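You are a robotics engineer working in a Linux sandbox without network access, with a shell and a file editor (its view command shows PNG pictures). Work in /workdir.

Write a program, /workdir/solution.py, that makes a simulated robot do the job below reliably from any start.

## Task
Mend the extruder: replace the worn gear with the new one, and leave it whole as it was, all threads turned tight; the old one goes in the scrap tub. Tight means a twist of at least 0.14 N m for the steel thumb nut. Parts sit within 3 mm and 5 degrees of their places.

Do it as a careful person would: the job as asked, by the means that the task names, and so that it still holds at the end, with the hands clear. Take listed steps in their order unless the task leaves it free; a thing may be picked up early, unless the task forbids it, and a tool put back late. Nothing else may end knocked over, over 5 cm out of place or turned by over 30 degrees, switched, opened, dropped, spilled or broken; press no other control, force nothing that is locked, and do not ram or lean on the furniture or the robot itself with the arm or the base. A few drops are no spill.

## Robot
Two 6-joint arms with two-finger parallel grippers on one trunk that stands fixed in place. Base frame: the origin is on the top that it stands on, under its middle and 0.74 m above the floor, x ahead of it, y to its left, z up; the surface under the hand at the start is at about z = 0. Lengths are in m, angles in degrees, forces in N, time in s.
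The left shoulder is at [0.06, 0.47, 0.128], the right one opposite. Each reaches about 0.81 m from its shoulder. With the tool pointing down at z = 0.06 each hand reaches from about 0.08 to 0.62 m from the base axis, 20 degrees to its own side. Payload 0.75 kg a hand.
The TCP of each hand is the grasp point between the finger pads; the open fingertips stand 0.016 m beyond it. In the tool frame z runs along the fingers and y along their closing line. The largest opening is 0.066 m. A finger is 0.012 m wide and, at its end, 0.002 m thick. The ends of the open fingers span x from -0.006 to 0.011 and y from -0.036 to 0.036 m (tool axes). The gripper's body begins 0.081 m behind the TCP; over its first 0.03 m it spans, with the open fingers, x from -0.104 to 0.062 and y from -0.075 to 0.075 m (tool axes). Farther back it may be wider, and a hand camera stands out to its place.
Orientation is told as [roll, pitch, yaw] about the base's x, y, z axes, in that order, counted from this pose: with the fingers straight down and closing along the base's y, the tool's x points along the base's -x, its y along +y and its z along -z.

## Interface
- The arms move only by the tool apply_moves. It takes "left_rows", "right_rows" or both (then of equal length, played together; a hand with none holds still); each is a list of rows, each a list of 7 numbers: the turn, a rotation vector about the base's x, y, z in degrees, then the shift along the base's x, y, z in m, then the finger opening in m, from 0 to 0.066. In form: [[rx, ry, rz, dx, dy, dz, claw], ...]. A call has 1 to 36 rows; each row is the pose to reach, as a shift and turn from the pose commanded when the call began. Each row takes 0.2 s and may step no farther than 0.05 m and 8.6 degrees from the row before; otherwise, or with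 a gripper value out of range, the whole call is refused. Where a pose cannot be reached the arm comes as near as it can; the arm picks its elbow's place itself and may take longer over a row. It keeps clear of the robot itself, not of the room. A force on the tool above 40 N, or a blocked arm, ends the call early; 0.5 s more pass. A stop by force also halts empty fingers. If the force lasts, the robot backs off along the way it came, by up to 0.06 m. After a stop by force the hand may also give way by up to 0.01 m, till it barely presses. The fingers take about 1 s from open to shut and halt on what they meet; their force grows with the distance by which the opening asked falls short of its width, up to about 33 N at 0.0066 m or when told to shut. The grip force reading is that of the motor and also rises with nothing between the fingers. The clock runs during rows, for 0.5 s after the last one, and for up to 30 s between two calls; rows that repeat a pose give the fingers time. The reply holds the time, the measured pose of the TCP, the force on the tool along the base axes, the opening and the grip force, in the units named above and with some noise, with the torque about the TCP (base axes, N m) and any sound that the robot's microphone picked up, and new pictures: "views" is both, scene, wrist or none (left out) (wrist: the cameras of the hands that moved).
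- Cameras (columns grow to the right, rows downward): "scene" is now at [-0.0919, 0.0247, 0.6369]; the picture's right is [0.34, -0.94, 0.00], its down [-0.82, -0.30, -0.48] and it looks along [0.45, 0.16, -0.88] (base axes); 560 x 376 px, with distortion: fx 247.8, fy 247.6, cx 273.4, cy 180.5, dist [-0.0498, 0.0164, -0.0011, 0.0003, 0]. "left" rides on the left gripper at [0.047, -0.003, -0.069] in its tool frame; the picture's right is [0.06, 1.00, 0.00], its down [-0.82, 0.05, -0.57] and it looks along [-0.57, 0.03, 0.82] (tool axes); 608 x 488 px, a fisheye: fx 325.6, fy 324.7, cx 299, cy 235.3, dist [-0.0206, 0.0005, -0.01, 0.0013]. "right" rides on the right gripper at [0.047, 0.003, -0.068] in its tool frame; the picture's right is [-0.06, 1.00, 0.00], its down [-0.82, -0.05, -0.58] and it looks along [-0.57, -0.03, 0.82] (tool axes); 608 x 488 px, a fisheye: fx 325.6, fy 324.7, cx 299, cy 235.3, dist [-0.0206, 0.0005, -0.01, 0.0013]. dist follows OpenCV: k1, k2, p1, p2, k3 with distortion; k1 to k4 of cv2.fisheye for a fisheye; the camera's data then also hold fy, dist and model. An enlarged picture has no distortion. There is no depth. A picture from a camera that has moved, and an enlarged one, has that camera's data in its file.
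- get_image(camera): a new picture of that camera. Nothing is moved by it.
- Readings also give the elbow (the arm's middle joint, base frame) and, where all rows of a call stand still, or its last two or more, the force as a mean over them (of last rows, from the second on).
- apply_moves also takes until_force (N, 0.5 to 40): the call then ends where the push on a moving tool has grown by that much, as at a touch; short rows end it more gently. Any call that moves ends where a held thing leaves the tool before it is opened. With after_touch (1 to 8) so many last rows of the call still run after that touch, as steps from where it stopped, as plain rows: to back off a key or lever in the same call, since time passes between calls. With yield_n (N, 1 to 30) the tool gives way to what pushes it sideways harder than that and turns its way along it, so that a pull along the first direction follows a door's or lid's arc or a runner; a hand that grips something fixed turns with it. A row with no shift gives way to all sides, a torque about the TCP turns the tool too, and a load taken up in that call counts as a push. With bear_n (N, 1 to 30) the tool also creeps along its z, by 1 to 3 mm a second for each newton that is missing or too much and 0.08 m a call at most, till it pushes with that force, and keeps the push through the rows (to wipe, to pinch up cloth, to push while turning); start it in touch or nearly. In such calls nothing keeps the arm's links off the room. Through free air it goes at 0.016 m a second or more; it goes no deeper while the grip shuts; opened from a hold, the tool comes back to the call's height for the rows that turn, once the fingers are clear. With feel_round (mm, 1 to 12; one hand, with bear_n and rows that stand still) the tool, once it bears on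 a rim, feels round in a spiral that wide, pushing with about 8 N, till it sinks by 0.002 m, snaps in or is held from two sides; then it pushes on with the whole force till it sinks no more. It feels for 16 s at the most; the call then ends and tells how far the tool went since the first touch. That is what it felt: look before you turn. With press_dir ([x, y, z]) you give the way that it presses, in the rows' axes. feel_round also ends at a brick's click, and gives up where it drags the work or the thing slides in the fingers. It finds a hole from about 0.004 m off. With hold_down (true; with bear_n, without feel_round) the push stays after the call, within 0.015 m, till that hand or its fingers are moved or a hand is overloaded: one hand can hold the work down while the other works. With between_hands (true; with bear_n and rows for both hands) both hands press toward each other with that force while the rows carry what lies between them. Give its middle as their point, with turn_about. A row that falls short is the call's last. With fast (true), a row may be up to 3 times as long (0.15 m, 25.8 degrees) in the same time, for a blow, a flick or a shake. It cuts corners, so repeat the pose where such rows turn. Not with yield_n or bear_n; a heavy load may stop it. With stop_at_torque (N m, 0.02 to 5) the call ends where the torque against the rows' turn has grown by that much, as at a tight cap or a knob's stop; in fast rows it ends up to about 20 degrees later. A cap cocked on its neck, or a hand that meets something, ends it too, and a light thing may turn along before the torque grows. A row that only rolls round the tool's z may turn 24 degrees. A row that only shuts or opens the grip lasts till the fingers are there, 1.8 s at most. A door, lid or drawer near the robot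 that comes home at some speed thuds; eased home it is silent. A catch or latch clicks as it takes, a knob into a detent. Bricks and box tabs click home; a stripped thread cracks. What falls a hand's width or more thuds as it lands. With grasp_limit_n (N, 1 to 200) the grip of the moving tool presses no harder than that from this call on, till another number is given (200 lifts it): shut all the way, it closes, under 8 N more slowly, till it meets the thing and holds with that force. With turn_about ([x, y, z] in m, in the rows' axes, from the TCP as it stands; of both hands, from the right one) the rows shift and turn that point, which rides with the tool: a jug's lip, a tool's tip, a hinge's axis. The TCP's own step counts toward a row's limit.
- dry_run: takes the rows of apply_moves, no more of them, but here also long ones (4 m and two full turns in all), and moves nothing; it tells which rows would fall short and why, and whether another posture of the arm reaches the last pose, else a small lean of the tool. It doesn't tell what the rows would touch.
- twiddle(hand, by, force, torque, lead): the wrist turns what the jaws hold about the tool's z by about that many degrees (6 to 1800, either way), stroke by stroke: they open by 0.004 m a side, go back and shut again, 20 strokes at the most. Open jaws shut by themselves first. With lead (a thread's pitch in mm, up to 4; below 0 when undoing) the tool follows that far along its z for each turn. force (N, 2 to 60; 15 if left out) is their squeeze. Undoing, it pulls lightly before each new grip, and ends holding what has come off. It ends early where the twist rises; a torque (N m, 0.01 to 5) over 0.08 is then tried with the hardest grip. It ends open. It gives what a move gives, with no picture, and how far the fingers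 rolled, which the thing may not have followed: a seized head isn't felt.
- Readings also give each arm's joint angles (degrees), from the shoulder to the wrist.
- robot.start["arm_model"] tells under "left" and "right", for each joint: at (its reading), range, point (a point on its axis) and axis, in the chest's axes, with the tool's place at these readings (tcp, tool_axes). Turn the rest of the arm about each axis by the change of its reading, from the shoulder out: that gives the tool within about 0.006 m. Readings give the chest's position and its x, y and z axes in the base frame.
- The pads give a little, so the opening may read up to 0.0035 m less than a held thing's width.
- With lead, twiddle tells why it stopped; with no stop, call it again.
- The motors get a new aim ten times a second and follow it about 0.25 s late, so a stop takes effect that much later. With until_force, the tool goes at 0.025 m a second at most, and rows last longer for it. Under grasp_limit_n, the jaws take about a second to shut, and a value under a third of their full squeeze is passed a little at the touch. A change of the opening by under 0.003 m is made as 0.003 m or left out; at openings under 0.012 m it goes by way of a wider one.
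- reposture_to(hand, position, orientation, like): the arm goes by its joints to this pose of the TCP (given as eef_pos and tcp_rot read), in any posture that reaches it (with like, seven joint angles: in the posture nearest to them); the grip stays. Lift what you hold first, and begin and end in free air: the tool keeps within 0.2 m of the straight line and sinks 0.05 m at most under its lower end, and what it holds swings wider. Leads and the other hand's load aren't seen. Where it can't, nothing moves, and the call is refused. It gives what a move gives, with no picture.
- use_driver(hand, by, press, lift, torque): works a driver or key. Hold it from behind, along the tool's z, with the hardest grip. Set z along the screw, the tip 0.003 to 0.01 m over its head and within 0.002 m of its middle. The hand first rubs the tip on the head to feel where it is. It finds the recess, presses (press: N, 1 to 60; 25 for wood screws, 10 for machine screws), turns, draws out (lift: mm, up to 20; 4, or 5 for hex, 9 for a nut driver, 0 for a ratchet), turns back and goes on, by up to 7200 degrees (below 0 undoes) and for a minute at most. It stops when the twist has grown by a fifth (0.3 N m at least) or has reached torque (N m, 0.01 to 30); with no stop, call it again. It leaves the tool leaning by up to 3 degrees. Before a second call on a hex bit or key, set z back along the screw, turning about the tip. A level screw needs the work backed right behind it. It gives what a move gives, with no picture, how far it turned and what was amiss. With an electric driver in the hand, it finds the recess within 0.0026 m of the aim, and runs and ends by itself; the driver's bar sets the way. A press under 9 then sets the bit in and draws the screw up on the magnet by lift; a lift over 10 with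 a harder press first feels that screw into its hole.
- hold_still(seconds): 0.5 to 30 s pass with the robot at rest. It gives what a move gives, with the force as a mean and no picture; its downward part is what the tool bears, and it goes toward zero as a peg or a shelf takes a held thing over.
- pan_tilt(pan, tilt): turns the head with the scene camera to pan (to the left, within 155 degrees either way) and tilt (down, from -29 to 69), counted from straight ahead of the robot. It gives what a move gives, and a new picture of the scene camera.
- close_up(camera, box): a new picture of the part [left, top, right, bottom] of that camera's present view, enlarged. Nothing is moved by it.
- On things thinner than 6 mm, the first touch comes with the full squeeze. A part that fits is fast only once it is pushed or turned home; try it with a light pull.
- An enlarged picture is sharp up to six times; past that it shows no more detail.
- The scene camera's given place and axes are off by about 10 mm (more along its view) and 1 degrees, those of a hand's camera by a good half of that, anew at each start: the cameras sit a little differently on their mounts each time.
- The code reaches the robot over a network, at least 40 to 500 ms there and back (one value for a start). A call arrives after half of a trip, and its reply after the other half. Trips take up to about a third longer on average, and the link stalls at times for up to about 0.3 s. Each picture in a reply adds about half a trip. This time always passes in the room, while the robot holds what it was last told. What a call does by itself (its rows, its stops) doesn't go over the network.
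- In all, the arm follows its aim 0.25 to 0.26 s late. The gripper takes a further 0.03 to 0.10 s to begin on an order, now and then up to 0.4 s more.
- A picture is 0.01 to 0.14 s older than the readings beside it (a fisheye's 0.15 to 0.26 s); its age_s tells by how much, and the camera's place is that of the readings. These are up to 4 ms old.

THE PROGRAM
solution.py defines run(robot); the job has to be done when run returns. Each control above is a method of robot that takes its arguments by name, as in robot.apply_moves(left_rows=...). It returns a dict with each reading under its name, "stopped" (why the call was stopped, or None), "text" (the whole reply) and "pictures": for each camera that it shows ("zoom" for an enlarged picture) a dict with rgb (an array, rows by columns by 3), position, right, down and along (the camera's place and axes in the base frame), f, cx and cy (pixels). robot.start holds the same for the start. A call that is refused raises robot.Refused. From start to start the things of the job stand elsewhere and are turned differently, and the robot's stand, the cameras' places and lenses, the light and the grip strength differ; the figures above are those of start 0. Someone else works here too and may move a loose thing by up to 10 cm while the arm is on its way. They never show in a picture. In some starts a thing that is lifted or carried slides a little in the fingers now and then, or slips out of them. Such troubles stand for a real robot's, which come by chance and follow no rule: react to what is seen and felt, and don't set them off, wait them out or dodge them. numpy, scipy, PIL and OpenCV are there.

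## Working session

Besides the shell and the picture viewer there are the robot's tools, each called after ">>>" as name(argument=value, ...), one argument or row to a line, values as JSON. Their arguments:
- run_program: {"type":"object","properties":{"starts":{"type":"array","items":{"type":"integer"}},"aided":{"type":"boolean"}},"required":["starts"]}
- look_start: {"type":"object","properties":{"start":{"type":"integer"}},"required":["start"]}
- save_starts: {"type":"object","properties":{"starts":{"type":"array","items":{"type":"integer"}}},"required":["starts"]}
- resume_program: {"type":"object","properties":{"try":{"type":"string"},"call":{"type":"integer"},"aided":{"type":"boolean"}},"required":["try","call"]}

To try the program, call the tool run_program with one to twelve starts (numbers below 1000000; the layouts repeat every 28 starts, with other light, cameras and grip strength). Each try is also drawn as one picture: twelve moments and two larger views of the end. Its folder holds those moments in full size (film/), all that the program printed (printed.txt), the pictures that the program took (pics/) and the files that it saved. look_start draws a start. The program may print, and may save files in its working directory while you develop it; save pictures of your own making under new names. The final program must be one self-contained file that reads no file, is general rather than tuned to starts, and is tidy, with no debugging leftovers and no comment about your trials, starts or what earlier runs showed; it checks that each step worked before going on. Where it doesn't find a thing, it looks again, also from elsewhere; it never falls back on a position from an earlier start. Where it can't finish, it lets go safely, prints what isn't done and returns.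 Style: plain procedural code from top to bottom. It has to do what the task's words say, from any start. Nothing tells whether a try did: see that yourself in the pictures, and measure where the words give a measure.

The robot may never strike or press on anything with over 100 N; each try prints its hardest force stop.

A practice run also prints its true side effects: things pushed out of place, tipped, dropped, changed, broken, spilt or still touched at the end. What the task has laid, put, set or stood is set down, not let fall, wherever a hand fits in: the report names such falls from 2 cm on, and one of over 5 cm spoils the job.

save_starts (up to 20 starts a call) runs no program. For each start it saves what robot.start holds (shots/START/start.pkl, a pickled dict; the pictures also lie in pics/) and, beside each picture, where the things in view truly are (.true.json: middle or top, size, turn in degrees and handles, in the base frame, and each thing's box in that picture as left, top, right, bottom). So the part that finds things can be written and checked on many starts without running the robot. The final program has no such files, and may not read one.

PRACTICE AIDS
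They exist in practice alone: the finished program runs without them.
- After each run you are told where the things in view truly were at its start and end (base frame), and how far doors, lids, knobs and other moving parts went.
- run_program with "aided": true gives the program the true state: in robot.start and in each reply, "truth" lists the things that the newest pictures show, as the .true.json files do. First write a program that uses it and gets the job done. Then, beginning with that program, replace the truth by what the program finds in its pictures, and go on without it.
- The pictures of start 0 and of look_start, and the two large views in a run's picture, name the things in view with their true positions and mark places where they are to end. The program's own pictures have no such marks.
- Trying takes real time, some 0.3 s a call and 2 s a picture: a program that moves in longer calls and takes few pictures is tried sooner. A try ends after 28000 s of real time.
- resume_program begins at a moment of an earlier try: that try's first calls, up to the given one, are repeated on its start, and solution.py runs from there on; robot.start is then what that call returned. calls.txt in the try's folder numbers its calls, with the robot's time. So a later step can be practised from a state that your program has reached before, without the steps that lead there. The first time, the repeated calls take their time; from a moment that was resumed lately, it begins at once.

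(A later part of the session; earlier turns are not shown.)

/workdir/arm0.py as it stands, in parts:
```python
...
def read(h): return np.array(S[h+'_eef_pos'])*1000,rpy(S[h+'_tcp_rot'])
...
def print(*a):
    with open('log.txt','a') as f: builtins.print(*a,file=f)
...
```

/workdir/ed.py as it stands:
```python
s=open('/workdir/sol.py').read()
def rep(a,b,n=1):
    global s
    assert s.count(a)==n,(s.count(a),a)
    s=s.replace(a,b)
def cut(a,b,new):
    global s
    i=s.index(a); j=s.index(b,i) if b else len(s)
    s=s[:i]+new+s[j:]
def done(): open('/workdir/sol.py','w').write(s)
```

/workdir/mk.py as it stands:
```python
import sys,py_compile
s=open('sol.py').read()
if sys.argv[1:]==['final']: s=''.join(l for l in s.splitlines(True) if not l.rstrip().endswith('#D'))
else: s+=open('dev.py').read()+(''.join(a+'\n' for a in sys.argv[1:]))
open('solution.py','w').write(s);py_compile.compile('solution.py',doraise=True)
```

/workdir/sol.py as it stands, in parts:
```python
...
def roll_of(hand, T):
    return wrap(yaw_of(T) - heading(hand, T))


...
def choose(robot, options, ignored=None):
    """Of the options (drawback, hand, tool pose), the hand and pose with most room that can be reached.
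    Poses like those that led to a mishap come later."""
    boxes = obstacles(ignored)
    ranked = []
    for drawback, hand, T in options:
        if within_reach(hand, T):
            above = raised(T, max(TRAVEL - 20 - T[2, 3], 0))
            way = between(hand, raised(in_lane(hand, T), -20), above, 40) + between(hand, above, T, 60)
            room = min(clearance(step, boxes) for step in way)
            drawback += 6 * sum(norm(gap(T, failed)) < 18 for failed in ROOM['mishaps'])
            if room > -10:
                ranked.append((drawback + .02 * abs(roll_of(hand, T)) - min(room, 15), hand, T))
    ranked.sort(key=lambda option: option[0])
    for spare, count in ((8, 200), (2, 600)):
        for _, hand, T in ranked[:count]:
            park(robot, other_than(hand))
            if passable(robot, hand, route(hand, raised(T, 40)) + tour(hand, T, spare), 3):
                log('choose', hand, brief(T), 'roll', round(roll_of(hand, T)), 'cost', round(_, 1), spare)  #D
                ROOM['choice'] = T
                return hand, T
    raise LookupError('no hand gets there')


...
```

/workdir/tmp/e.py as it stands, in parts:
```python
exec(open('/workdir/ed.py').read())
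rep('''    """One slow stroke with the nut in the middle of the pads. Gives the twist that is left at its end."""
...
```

```bash
cd /workdir && cat > tmp/e1.py <<'EOF'
exec(open('/workdir/ed.py').read())
rep('''            if room > -10:
                ranked.append((drawback + .02 * abs(roll_of(hand, T)) - min(room, 15), hand, T))
''','''            drawback += .02 * abs(roll_of(hand, T)) - min(3 * room, room, 15)
            if room > -10:
                ranked.append((drawback, hand, T))
''')
done()
EOF
python3 tmp/e1.py; python3 mk.py final; cp solution.py final_c.py; cp sol.py sol_075.py; awk 'length>112{print FILENAME": "FNR": "length}' solution.py; grep -n "#D\|log(\|keep(\|truth\|pickle\|open(" solution.py; python3 -c "import ast;ast.parse(open('solution.py').read())"
```

```text
180:    level = np.log(rgb + 8.)
343:        level = cv2.GaussianBlur(np.log(image + 20), (0, 0), .8)
```

>>> run_program(
  starts=[266,267,268,269,270,271,272,273,274,275,276,277],
  aided=false,
)

```text
start 266: the program ran to its end; ended at 1604 s after 977 calls; force stops 0; side effects: none; picture: runs/075_start266/film.png
truly, at the start (base frame, m): new gear middle [0.118, -0.259, 0.014], turned -112.0 degrees; gear bridge middle [0.095, -0.12, 0.09], turned -90.0 degrees; steel thumb nut middle [0.095, -0.066, 0.101], turned -90.0 degrees; steel thumb nut middle [0.095, -0.174, 0.101], turned -90.0 degrees; worn gear middle [0.095, -0.128, 0.062], turned -90.0 degrees; scrap tub top [0.095, 0.15, 0.004], turned -90.0 degrees; leaflet middle [0.255, -0.099, 0.142], turned -91.0 degrees; gear holder middle [0.105, -0.31, 0.009], turned -90.0 degrees
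truly, at the end (base frame, m): new gear middle [0.095, -0.128, 0.062], turned -91.0 degrees; gear bridge middle [0.095, -0.119, 0.09], turned -90.0 degrees; steel thumb nut middle [0.095, -0.066, 0.101], turned 128.0 degrees; steel thumb nut middle [0.095, -0.174, 0.101], turned 166.0 degrees; worn gear middle [0.093, 0.149, 0.018], turned -88.0 degrees; scrap tub top [0.095, 0.15, 0.004], turned -90.0 degrees; gear holder middle [0.105, -0.31, 0.009], turned -90.0 degrees; leaflet middle [0.255, -0.099, 0.142], turned -91.0 degrees; scrap tub middle [0.095, 0.15, 0.015], turned -90.0 degrees
The right nut is tight: 12 of 12 strokes reached 0.23 to 0.36 N m.
The left nut is tight: 12 of 12 strokes reached 0.21 to 0.33 N m.
The gear is replaced.

start 267: the program ran to its end; ended at 1742 s after 973 calls; force stops 0; side effects: none; picture: runs/075_start267/film.png
truly, at the start (base frame, m): new gear middle [0.002, -0.18, 0.014], turned 60.0 degrees; gear bridge middle [0.095, -0.12, 0.09], turned -90.0 degrees; steel thumb nut middle [0.095, -0.066, 0.101], turned -90.0 degrees; steel thumb nut middle [0.095, -0.174, 0.101], turned -90.0 degrees; worn gear middle [0.095, -0.128, 0.062], turned -90.0 degrees; scrap tub top [0.095, 0.15, 0.004], turned -90.0 degrees; leaflet middle [0.249, -0.198, 0.142], turned -85.0 degrees; gear holder middle [0.105, -0.31, 0.009], turned -90.0 degrees
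truly, at the end (base frame, m): new gear middle [0.095, -0.128, 0.062], turned -1.0 degrees; gear bridge middle [0.095, -0.119, 0.09], turned -90.0 degrees; steel thumb nut middle [0.095, -0.066, 0.101], turned 173.0 degrees; steel thumb nut middle [0.095, -0.174, 0.101], turned 155.0 degrees; worn gear middle [0.093, 0.144, 0.019], turned -92.0 degrees; scrap tub top [0.095, 0.15, 0.004], turned -90.0 degrees; leaflet middle [0.249, -0.198, 0.142], turned -85.0 degrees; gear holder middle [0.105, -0.31, 0.009], turned -90.0 degrees; scrap tub middle [0.095, 0.15, 0.015], turned -90.0 degrees
The right nut is tight: 12 of 12 strokes reached 0.24 to 0.32 N m.
The left nut is tight: 12 of 12 strokes reached 0.23 to 0.31 N m.
The gear is replaced.

start 268: the program ran to its end; ended at 1596 s after 1039 calls; force stops 0; side effects: none; picture: runs/075_start268/film.png
truly, at the start (base frame, m): new gear middle [0.092, -0.339, 0.014], turned -177.0 degrees; gear bridge middle [0.095, -0.02, 0.09], turned -90.0 degrees; steel thumb nut middle [0.095, 0.034, 0.101], turned -90.0 degrees; steel thumb nut middle [0.095, -0.074, 0.101], turned -90.0 degrees; worn gear middle [0.095, -0.028, 0.062], turned -90.0 degrees; scrap tub top [0.095, 0.25, 0.004], turned -90.0 degrees
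truly, at the end (base frame, m): new gear middle [0.095, -0.028, 0.062], turned -168.0 degrees; gear bridge middle [0.095, -0.02, 0.09], turned -90.0 degrees; steel thumb nut middle [0.095, 0.034, 0.101], turned 148.0 degrees; steel thumb nut middle [0.095, -0.074, 0.101], turned 152.0 degrees; worn gear middle [0.094, 0.247, 0.018], turned -90.0 degrees; scrap tub top [0.095, 0.25, 0.004], turned -90.0 degrees; scrap tub middle [0.095, 0.25, 0.015], turned -90.0 degrees; gear holder middle [0.105, -0.21, 0.009], turned -90.0 degrees; leaflet middle [0.26, 0.03, 0.142], turned -87.0 degrees
The right nut is tight: 12 of 12 strokes reached 0.22 to 0.29 N m.
The left nut is tight: 12 of 12 strokes reached 0.22 to 0.32 N m.
The gear is replaced.

start 269: the program ran to its end; ended at 1532 s after 1114 calls; force stops 0; side effects: none; picture: runs/075_start269/film.png
truly, at the start (base frame, m): new gear middle [0.17, -0.364, 0.014], turned -137.0 degrees; gear bridge middle [0.095, -0.12, 0.09], turned -90.0 degrees; steel thumb nut middle [0.095, -0.066, 0.101], turned -90.0 degrees; steel thumb nut middle [0.095, -0.174, 0.101], turned -90.0 degrees; worn gear middle [0.095, -0.128, 0.062], turned -90.0 degrees; scrap tub top [0.095, 0.15, 0.004], turned -90.0 degrees; leaflet middle [0.252, -0.087, 0.142], turned -94.0 degrees; gear holder middle [0.105, -0.31, 0.009], turned -90.0 degrees
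truly, at the end (base frame, m): new gear middle [0.095, -0.128, 0.062], turned 112.0 degrees; gear bridge middle [0.095, -0.119, 0.09], turned -90.0 degrees; steel thumb nut middle [0.095, -0.066, 0.101], turned 171.0 degrees; steel thumb nut middle [0.095, -0.174, 0.101], turned 168.0 degrees; worn gear middle [0.096, 0.147, 0.018], turned -89.0 degrees; scrap tub top [0.095, 0.15, 0.004], turned -90.0 degrees; gear holder middle [0.105, -0.31, 0.009], turned -90.0 degrees; leaflet middle [0.252, -0.087, 0.142], turned -94.0 degrees; scrap tub middle [0.095, 0.15, 0.015], turned -90.0 degrees
The right nut is tight: 12 of 12 strokes reached 0.17 to 0.34 N m.
The left nut is tight: 12 of 12 strokes reached 0.19 to 0.30 N m.
The gear is replaced.

start 270: the program ran to its end; ended at 1638 s after 1016 calls; force stops 0; side effects: none; picture: runs/075_start270/film.png
truly, at the start (base frame, m): new gear middle [0.089, 0.083, 0.014], turned -140.0 degrees; gear bridge middle [0.095, -0.07, 0.09], turned -90.0 degrees; steel thumb nut middle [0.095, -0.016, 0.101], turned -90.0 degrees; steel thumb nut middle [0.095, -0.124, 0.101], turned -90.0 degrees; worn gear middle [0.095, -0.078, 0.062], turned -90.0 degrees; scrap tub top [0.095, 0.2, 0.004], turned -90.0 degrees
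truly, at the end (base frame, m): new gear middle [0.095, -0.078, 0.062], turned -140.0 degrees; gear bridge middle [0.095, -0.069, 0.09], turned -90.0 degrees; steel thumb nut middle [0.095, -0.016, 0.101], turned -120.0 degrees; steel thumb nut middle [0.095, -0.124, 0.101], turned 178.0 degrees; worn gear middle [0.091, 0.198, 0.018], turned -90.0 degrees; scrap tub top [0.095, 0.2, 0.004], turned -90.0 degrees; gear holder middle [0.105, -0.26, 0.009], turned -90.0 degrees; scrap tub middle [0.095, 0.2, 0.015], turned -90.0 degrees; leaflet middle [0.264, -0.071, 0.142], turned -88.0 degrees
The right nut is tight: 12 of 12 strokes reached 0.18 to 0.26 N m.
The left nut is tight: 12 of 12 strokes reached 0.17 to 0.27 N m.
The gear is replaced.

start 271: the program ran to its end; ended at 1742 s after 1014 calls; force stops 0; side effects: none; picture: runs/075_start271/film.png
truly, at the start (base frame, m): new gear middle [-0.002, -0.248, 0.014], turned 159.0 degrees; gear bridge middle [0.095, -0.02, 0.09], turned -90.0 degrees; steel thumb nut middle [0.095, 0.034, 0.101], turned -90.0 degrees; steel thumb nut middle [0.095, -0.074, 0.101], turned -90.0 degrees; worn gear middle [0.095, -0.028, 0.062], turned -90.0 degrees; scrap tub top [0.095, 0.25, 0.004], turned -90.0 degrees; leaflet middle [0.257, -0.074, 0.142], turned -90.0 degrees; gear holder middle [0.105, -0.21, 0.009], turned -90.0 degrees
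truly, at the end (base frame, m): new gear middle [0.095, -0.028, 0.062], turned 138.0 degrees; gear bridge middle [0.096, -0.019, 0.09], turned -90.0 degrees; steel thumb nut middle [0.095, 0.034, 0.101], turned 150.0 degrees; steel thumb nut middle [0.095, -0.074, 0.101], turned 167.0 degrees; worn gear middle [0.089, 0.246, 0.018], turned -88.0 degrees; scrap tub top [0.095, 0.25, 0.004], turned -90.0 degrees; scrap tub middle [0.095, 0.25, 0.015], turned -90.0 degrees; gear holder middle [0.105, -0.21, 0.009], turned -90.0 degrees; leaflet middle [0.257, -0.074, 0.142], turned -90.0 degrees
The right nut is tight: 12 of 12 strokes reached 0.21 to 0.34 N m.
The left nut is tight: 12 of 12 strokes reached 0.22 to 0.27 N m.
The gear is replaced.

start 272: the program ran to its end; ended at 1441 s after 989 calls; force stops 0; side effects: none; picture: runs/075_start272/film.png
truly, at the start (base frame, m): new gear middle [-0.002, -0.179, 0.014], turned 29.0 degrees; gear bridge middle [0.095, -0.12, 0.09], turned -90.0 degrees; steel thumb nut middle [0.095, -0.066, 0.101], turned -90.0 degrees; steel thumb nut middle [0.095, -0.174, 0.101], turned -90.0 degrees; worn gear middle [0.095, -0.128, 0.062], turned -90.0 degrees; scrap tub top [0.095, 0.15, 0.004], turned -90.0 degrees; leaflet middle [0.268, -0.115, 0.142], turned -91.0 degrees; gear holder middle [0.105, -0.31, 0.009], turned -90.0 degrees
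truly, at the end (base frame, m): new gear middle [0.095, -0.128, 0.062], turned -19.0 degrees; gear bridge middle [0.095, -0.12, 0.09], turned -90.0 degrees; steel thumb nut middle [0.095, -0.066, 0.101], turned 172.0 degrees; steel thumb nut middle [0.095, -0.174, 0.101], turned 176.0 degrees; worn gear middle [0.091, 0.148, 0.018], turned -88.0 degrees; scrap tub top [0.095, 0.15, 0.004], turned -90.0 degrees; leaflet middle [0.268, -0.115, 0.142], turned -91.0 degrees; gear holder middle [0.105, -0.31, 0.009], turned -90.0 degrees; scrap tub middle [0.095, 0.15, 0.015], turned -90.0 degrees
The right nut is tight: 12 of 12 strokes reached 0.18 to 0.30 N m.
The left nut is tight: 12 of 12 strokes reached 0.17 to 0.24 N m.
The gear is replaced.

start 273: the program ran to its end; ended at 1561 s after 986 calls; force stops 0; side effects: none; picture: runs/075_start273/film.png
truly, at the start (base frame, m): new gear middle [-0.002, -0.217, 0.014], turned -83.0 degrees; gear bridge middle [0.095, -0.12, 0.09], turned -90.0 degrees; steel thumb nut middle [0.095, -0.066, 0.101], turned -90.0 degrees; steel thumb nut middle [0.095, -0.174, 0.101], turned -90.0 degrees; worn gear middle [0.095, -0.128, 0.062], turned -90.0 degrees; scrap tub top [0.095, 0.15, 0.004], turned -90.0 degrees; leaflet middle [0.254, -0.167, 0.142], turned -87.0 degrees; gear holder middle [0.105, -0.31, 0.009], turned -90.0 degrees
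truly, at the end (base frame, m): new gear middle [0.095, -0.127, 0.062], turned -101.0 degrees; gear bridge middle [0.096, -0.119, 0.09], turned -90.0 degrees; steel thumb nut middle [0.095, -0.066, 0.101], turned 156.0 degrees; steel thumb nut middle [0.095, -0.174, 0.101], turned 118.0 degrees; worn gear middle [0.09, 0.146, 0.018], turned -90.0 degrees; scrap tub top [0.095, 0.15, 0.004], turned -90.0 degrees; leaflet middle [0.254, -0.167, 0.142], turned -87.0 degrees; gear holder middle [0.105, -0.31, 0.009], turned -90.0 degrees; scrap tub middle [0.095, 0.15, 0.015], turned -90.0 degrees
The right nut is tight: 12 of 12 strokes reached 0.15 to 0.26 N m.
The left nut is tight: 12 of 12 strokes reached 0.18 to 0.23 N m.
The gear is replaced.

start 274: the program ran to its end; ended at 1534 s after 1075 calls; force stops 0; side effects: none; picture: runs/075_start274/film.png
truly, at the start (base frame, m): new gear middle [0.056, -0.336, 0.014], turned -26.0 degrees; gear bridge middle [0.095, -0.02, 0.09], turned -90.0 degrees; steel thumb nut middle [0.095, 0.034, 0.101], turned -90.0 degrees; steel thumb nut middle [0.095, -0.074, 0.101], turned -90.0 degrees; worn gear middle [0.095, -0.028, 0.062], turned -90.0 degrees; scrap tub top [0.095, 0.25, 0.004], turned -90.0 degrees; leaflet middle [0.258, -0.073, 0.142], turned -91.0 degrees; gear holder middle [0.105, -0.21, 0.009], turned -90.0 degrees
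truly, at the end (base frame, m): new gear middle [0.095, -0.028, 0.062], turned -29.0 degrees; gear bridge middle [0.095, -0.02, 0.09], turned -90.0 degrees; steel thumb nut middle [0.095, 0.034, 0.101], turned 179.0 degrees; steel thumb nut middle [0.095, -0.074, 0.101], turned -177.0 degrees; worn gear middle [0.093, 0.249, 0.018], turned -89.0 degrees; scrap tub top [0.095, 0.25, 0.004], turned -90.0 degrees; scrap tub middle [0.095, 0.25, 0.015], turned -90.0 degrees; leaflet middle [0.258, -0.073, 0.142], turned -91.0 degrees; gear holder middle [0.105, -0.21, 0.009], turned -90.0 degrees
The right nut is tight: 12 of 12 strokes reached 0.17 to 0.22 N m.
The left nut is tight: 12 of 12 strokes reached 0.14 to 0.23 N m.
The gear is replaced.

start 275: the program ran to its end; ended at 1856 s after 985 calls; force stops 0; side effects: none; picture: runs/075_start275/film.png
truly, at the start (base frame, m): new gear middle [0.092, -0.267, 0.014], turned -57.0 degrees; gear bridge middle [0.095, -0.12, 0.09], turned -90.0 degrees; steel thumb nut middle [0.095, -0.066, 0.101], turned -90.0 degrees; steel thumb nut middle [0.095, -0.174, 0.101], turned -90.0 degrees; worn gear middle [0.095, -0.128, 0.062], turned -90.0 degrees; scrap tub top [0.095, 0.15, 0.004], turned -90.0 degrees; leaflet middle [0.249, -0.145, 0.142], turned -92.0 degrees; gear holder middle [0.105, -0.31, 0.009], turned -90.0 degrees
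truly, at the end (base frame, m): new gear middle [0.095, -0.128, 0.062], turned -21.0 degrees; gear bridge middle [0.095, -0.12, 0.09], turned -90.0 degrees; steel thumb nut middle [0.095, -0.066, 0.101], turned 161.0 degrees; steel thumb nut middle [0.095, -0.174, 0.101], turned 157.0 degrees; worn gear middle [0.092, 0.148, 0.018], turned -89.0 degrees; scrap tub top [0.095, 0.15, 0.004], turned -90.0 degrees; leaflet middle [0.249, -0.145, 0.142], turned -92.0 degrees; gear holder middle [0.105, -0.31, 0.009], turned -90.0 degrees; scrap tub middle [0.095, 0.15, 0.015], turned -90.0 degrees
The right nut is tight: 12 of 12 strokes reached 0.23 to 0.33 N m.
The left nut is tight: 12 of 12 strokes reached 0.20 to 0.34 N m.
The gear is replaced.

start 276: the program ran to its end; ended at 1511 s after 1036 calls; force stops 0; side effects: none; picture: runs/075_start276/film.png
truly, at the start (base frame, m): new gear middle [0.013, -0.287, 0.019], turned -43.0 degrees; gear bridge middle [0.095, -0.12, 0.09], turned -90.0 degrees; steel thumb nut middle [0.095, -0.066, 0.101], turned -90.0 degrees; steel thumb nut middle [0.095, -0.174, 0.101], turned -90.0 degrees; worn gear middle [0.095, -0.128, 0.062], turned -90.0 degrees; scrap tub top [0.095, 0.15, 0.004], turned -90.0 degrees; leaflet middle [0.253, -0.174, 0.142], turned -88.0 degrees; gear holder middle [0.034, -0.258, 0.009], turned -84.0 degrees
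truly, at the end (base frame, m): new gear middle [0.095, -0.128, 0.062], turned -60.0 degrees; gear bridge middle [0.096, -0.12, 0.09], turned -90.0 degrees; steel thumb nut middle [0.095, -0.066, 0.101], turned 169.0 degrees; steel thumb nut middle [0.095, -0.174, 0.101], turned 148.0 degrees; worn gear middle [0.094, 0.151, 0.018], turned -147.0 degrees; scrap tub top [0.095, 0.15, 0.004], turned -90.0 degrees; leaflet middle [0.253, -0.174, 0.142], turned -88.0 degrees; gear holder middle [0.034, -0.258, 0.009], turned -84.0 degrees; scrap tub middle [0.095, 0.15, 0.015], turned -90.0 degrees
The right nut is tight: 12 of 12 strokes reached 0.17 to 0.32 N m.
The left nut is tight: 12 of 12 strokes reached 0.19 to 0.32 N m.
The gear is replaced.

start 277: the program ran to its end; ended at 1824 s after 1014 calls; force stops 0; side effects: none; picture: runs/075_start277/film.png
truly, at the start (base frame, m): new gear middle [0.082, -0.163, 0.014], turned 135.0 degrees; gear bridge middle [0.095, -0.07, 0.09], turned -90.0 degrees; steel thumb nut middle [0.095, -0.016, 0.101], turned -90.0 degrees; steel thumb nut middle [0.095, -0.124, 0.101], turned -90.0 degrees; worn gear middle [0.095, -0.078, 0.062], turned -90.0 degrees; scrap tub top [0.095, 0.2, 0.004], turned -90.0 degrees; gear holder middle [0.105, -0.26, 0.009], turned -90.0 degrees; leaflet middle [0.243, -0.018, 0.142], turned -92.0 degrees
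truly, at the end (base frame, m): new gear middle [0.095, -0.077, 0.062], turned 139.0 degrees; gear bridge middle [0.095, -0.069, 0.09], turned -90.0 degrees; steel thumb nut middle [0.095, -0.016, 0.101], turned 139.0 degrees; steel thumb nut middle [0.095, -0.124, 0.101], turned 159.0 degrees; worn gear middle [0.096, 0.197, 0.018], turned -91.0 degrees; scrap tub top [0.095, 0.2, 0.004], turned -90.0 degrees; gear holder middle [0.105, -0.26, 0.009], turned -90.0 degrees; scrap tub middle [0.095, 0.2, 0.015], turned -90.0 degrees; leaflet middle [0.243, -0.018, 0.142], turned -92.0 degrees
The right nut is tight: 12 of 12 strokes reached 0.21 to 0.28 N m.
The left nut is tight: 12 of 12 strokes reached 0.19 to 0.28 N m.
The gear is replaced.
```

```bash
cd /workdir; ls runs/075_start266 runs/075_start266/film; ls runs/075_start266/pics | tail -4; python3 - <<'EOF'
import glob,cv2,numpy as np,re
ims=[]
for d in sorted(glob.glob('/workdir/runs/075_start*')):
    f=sorted(glob.glob(d+'/pics/*.png'),key=lambda f:int(re.match(r'(\d+)',f.split('/')[-1])[1]))
    r=[x for x in f if 'zoom' in x or 'right' in x]
    print(d[-3:],len(f),[x.split('/')[-1] for x in f[-6:]])
EOF
```

```text
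runs/075_start266:
calls.txt
film
film.png
pics
printed.txt
solution.py

runs/075_start266/film:
00_0s.png
01_47s.png
02_94s.png
03_162s.png
04_249s.png
05_388s.png
06_539s.png
07_744s.png
08_919s.png
09_1135s.png
10_1328s.png
11_1604s.png
692_zoom.json
692_zoom.png
872_zoom.json
872_zoom.png
266 73 ['687_zoom.png', '692_zoom.png', '872_zoom.png', '1038_zoom.png', '1039_zoom.png', '1040_zoom.png']
267 72 ['682_zoom.png', '686_zoom.png', '864_zoom.png', '1037_zoom.png', '1038_zoom.png', '1039_zoom.png']
268 74 ['733_zoom.png', '737_zoom.png', '919_zoom.png', '1101_zoom.png', '1102_zoom.png', '1103_zoom.png']
269 74 ['815_zoom.png', '819_zoom.png', '999_zoom.png', '1175_zoom.png', '1176_zoom.png', '1177_zoom.png']
270 75 ['712_zoom.png', '716_zoom.png', '902_zoom.png', '1077_zoom.png', '1078_zoom.png', '1079_zoom.png']
271 76 ['719_zoom.png', '723_zoom.png', '895_zoom.png', '1077_zoom.png', '1078_zoom.png', '1079_zoom.png']
272 75 ['697_zoom.png', '701_zoom.png', '876_zoom.png', '1049_zoom.png', '1050_zoom.png', '1051_zoom.png']
273 74 ['690_zoom.png', '694_zoom.png', '873_zoom.png', '1046_zoom.png', '1047_zoom.png', '1048_zoom.png']
274 74 ['765_zoom.png', '769_zoom.png', '947_zoom.png', '1136_zoom.png', '1137_zoom.png', '1138_zoom.png']
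275 73 ['691_zoom.png', '695_zoom.png', '875_zoom.png', '1049_zoom.png', '1050_zoom.png', '1051_zoom.png']
276 85 ['739_zoom.png', '744_zoom.png', '920_zoom.png', '1098_zoom.png', '1099_zoom.png', '1100_zoom.png']
277 74 ['713_zoom.png', '717_zoom.png', '901_zoom.png', '1077_zoom.png', '1078_zoom.png', '1079_zoom.png']
```

```bash
cd /workdir && cat > endview.py <<'EOF'
import glob,cv2,numpy as np,re,sys,json
ims=[]
for d in sorted(glob.glob('/workdir/runs/%s_start*'%sys.argv[1])):
    f=sorted(glob.glob(d+'/pics/*_zoom.png'),key=lambda f:int(re.match(r'(\d+)',f.split('/')[-1])[1]))
    if len(f)<4: continue
    a=cv2.resize(cv2.imread(f[-4]),(300,300),interpolation=cv2.INTER_AREA)
    b=cv2.resize(cv2.imread(f[-1]),(150,150),interpolation=cv2.INTER_AREA)
    s=cv2.imread(sorted(glob.glob(d+'/film/*.png'))[-1]); h,w=s.shape[:2]
    s=cv2.resize(s[int(.2*h):int(.75*h),int(.25*w):int(.8*w)],(150,150),interpolation=cv2.INTER_AREA)
    im=np.hstack([a,np.vstack([b,s])]); cv2.putText(im,d[-3:],(5,20),0,.7,(0,255,255),2); ims.append(im)
while len(ims)%3: ims.append(0*ims[0])
cv2.imwrite('/workdir/tmp/a.png',np.vstack([np.hstack(ims[i:i+3]) for i in range(0,len(ims),3)]))
EOF
python3 endview.py 075
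```

```text
(no output)
```

View /workdir/tmp/a.png

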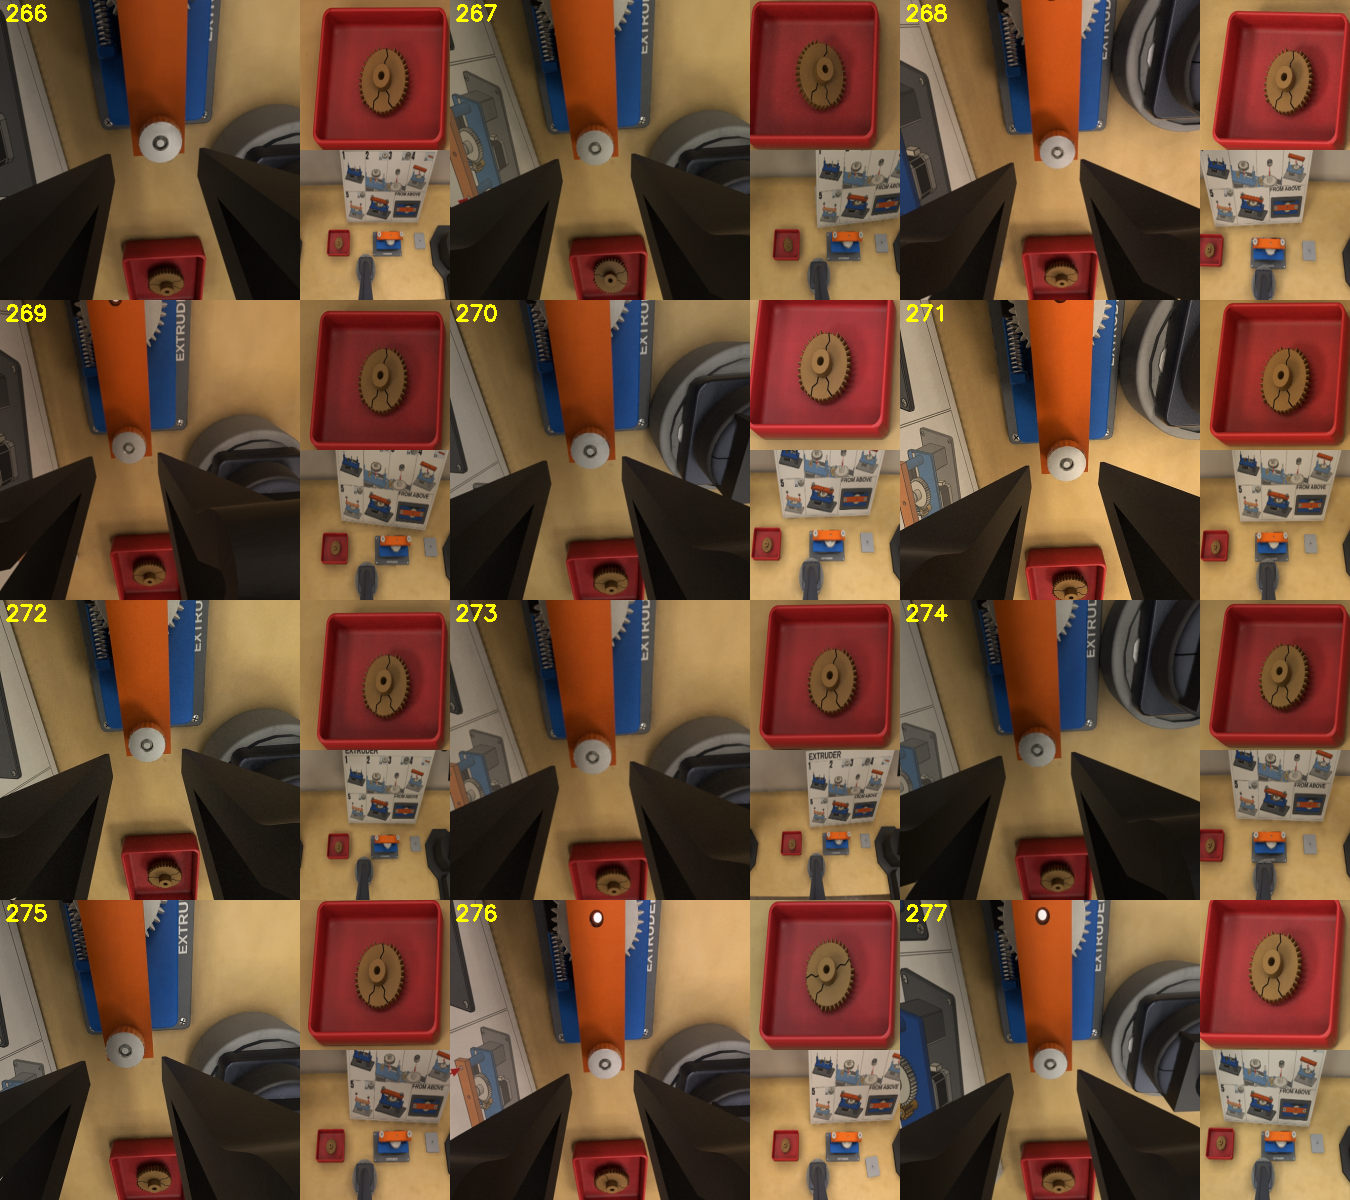

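```bash
cd /workdir && for d in runs/075_start*; do echo -n "${d: -3}: "; awk '{c[$4]++} END{for(k in c) printf "%s=%d ",k,c[k]; print ""}' $d/calls.txt; done; ls runs/075_start276/pics/*_zoom.png | sed 's/.*\///; s/_zoom.png//' | sort -n | tr '\n' ' '; echo; python3 - <<'EOF'
import glob,cv2,numpy as np,re
d='/workdir/runs/075_start276'
f=sorted(glob.glob(d+'/pics/*_zoom.png'),key=lambda f:int(re.match(r'(\d+)',f.split('/')[-1])[1]))
f=[x for x in f if 310<int(re.match(r'(\d+)',x.split('/')[-1])[1])<470]
ims=[]
for x in f[:28]:
    im=cv2.resize(cv2.imread(x),(200,200),interpolation=cv2.INTER_AREA); cv2.putText(im,x.split('/')[-1][:3],(5,20),0,.6,(0,255,255),2); ims.append(im)
while len(ims)%7: ims.append(0*ims[0])
cv2.imwrite('/workdir/tmp/a.png',np.vstack([np.hstack(ims[i:i+7]) for i in range(0,len(ims),7)]))
EOF
```

```text
266: pan_tilt=1 reposture_to=35 apply_moves=752 dry_run=120 close_up=69 
267: pan_tilt=1 reposture_to=35 apply_moves=739 dry_run=130 close_up=68 
268: pan_tilt=1 reposture_to=35 apply_moves=770 dry_run=163 close_up=70 
269: pan_tilt=1 reposture_to=35 apply_moves=729 dry_run=279 close_up=70 
270: pan_tilt=1 reposture_to=36 apply_moves=766 dry_run=142 close_up=71 
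271: pan_tilt=1 reposture_to=35 apply_moves=768 dry_run=138 close_up=72 
272: pan_tilt=1 reposture_to=36 apply_moves=731 dry_run=150 close_up=71 
273: pan_tilt=1 reposture_to=35 apply_moves=736 dry_run=144 close_up=70 
274: pan_tilt=1 reposture_to=35 apply_moves=755 dry_run=214 close_up=70 
275: pan_tilt=1 reposture_to=35 apply_moves=736 dry_run=144 close_up=69 
276: pan_tilt=1 reposture_to=38 apply_moves=767 dry_run=149 close_up=81 
277: pan_tilt=1 reposture_to=35 apply_moves=784 dry_run=124 close_up=70 
008 009 010 011 012 016 019 106 110 113 126 139 144 226 231 233 244 258 263 266 277 291 297 299 310 323 328 329 333 335 348 351 359 360 365 372 378 383 384 388 393 399 401 413 427 432 433 438 442 444 456 481 486 490 492 504 524 529 533 535 547 564 570 575 577 588 602 605 652 658 662 664 676 692 695 739 744 920 1098 1099 1100 
```

View /workdir/tmp/a.png

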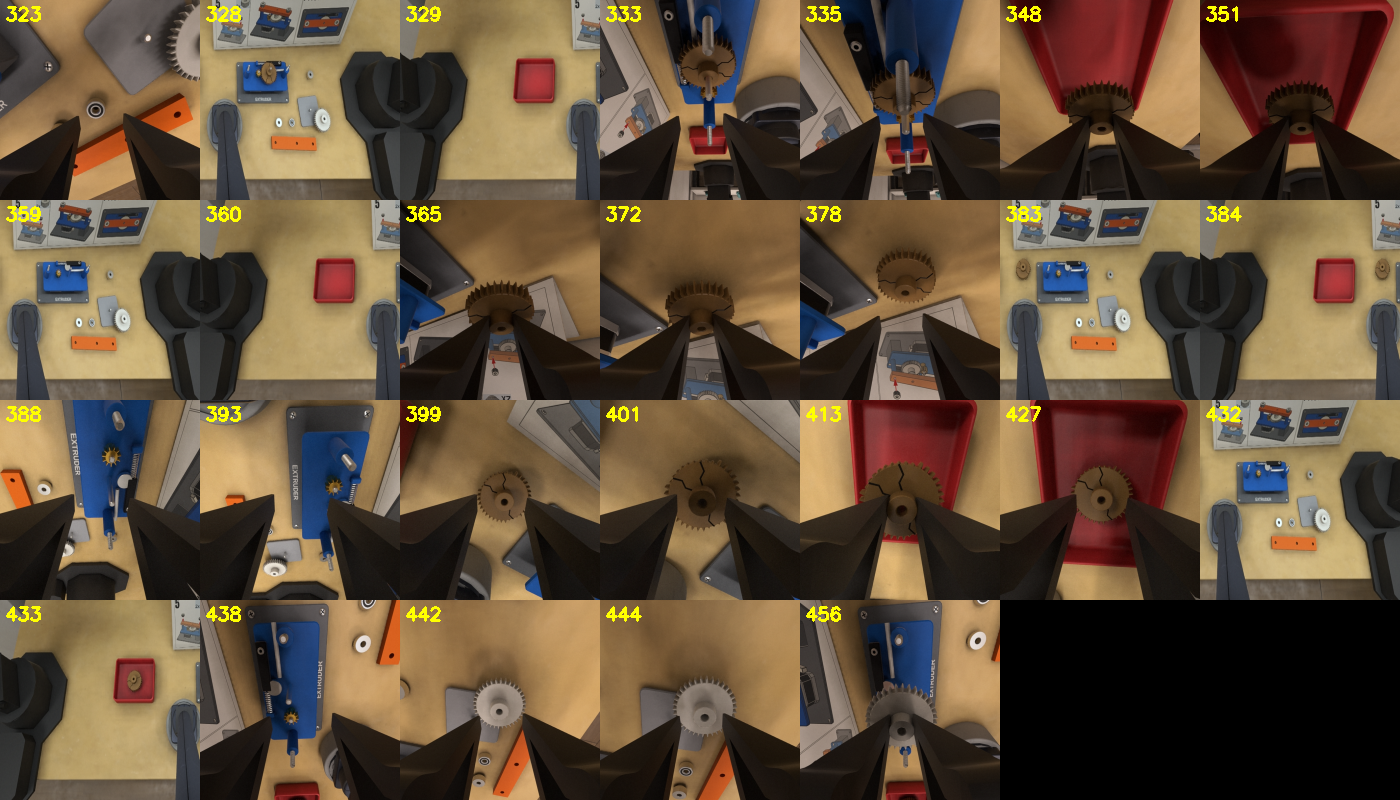

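```bash
cd /workdir && cmp solution.py final_c.py && echo same && wc -l solution.py && grep -nE "open\(|np\.load|pickle|truth|imwrite|#D|start [0-9]+|trial" solution.py | head; python3 -m py_compile solution.py && echo compiled
```

```text
same
1473 solution.py
compiled
```

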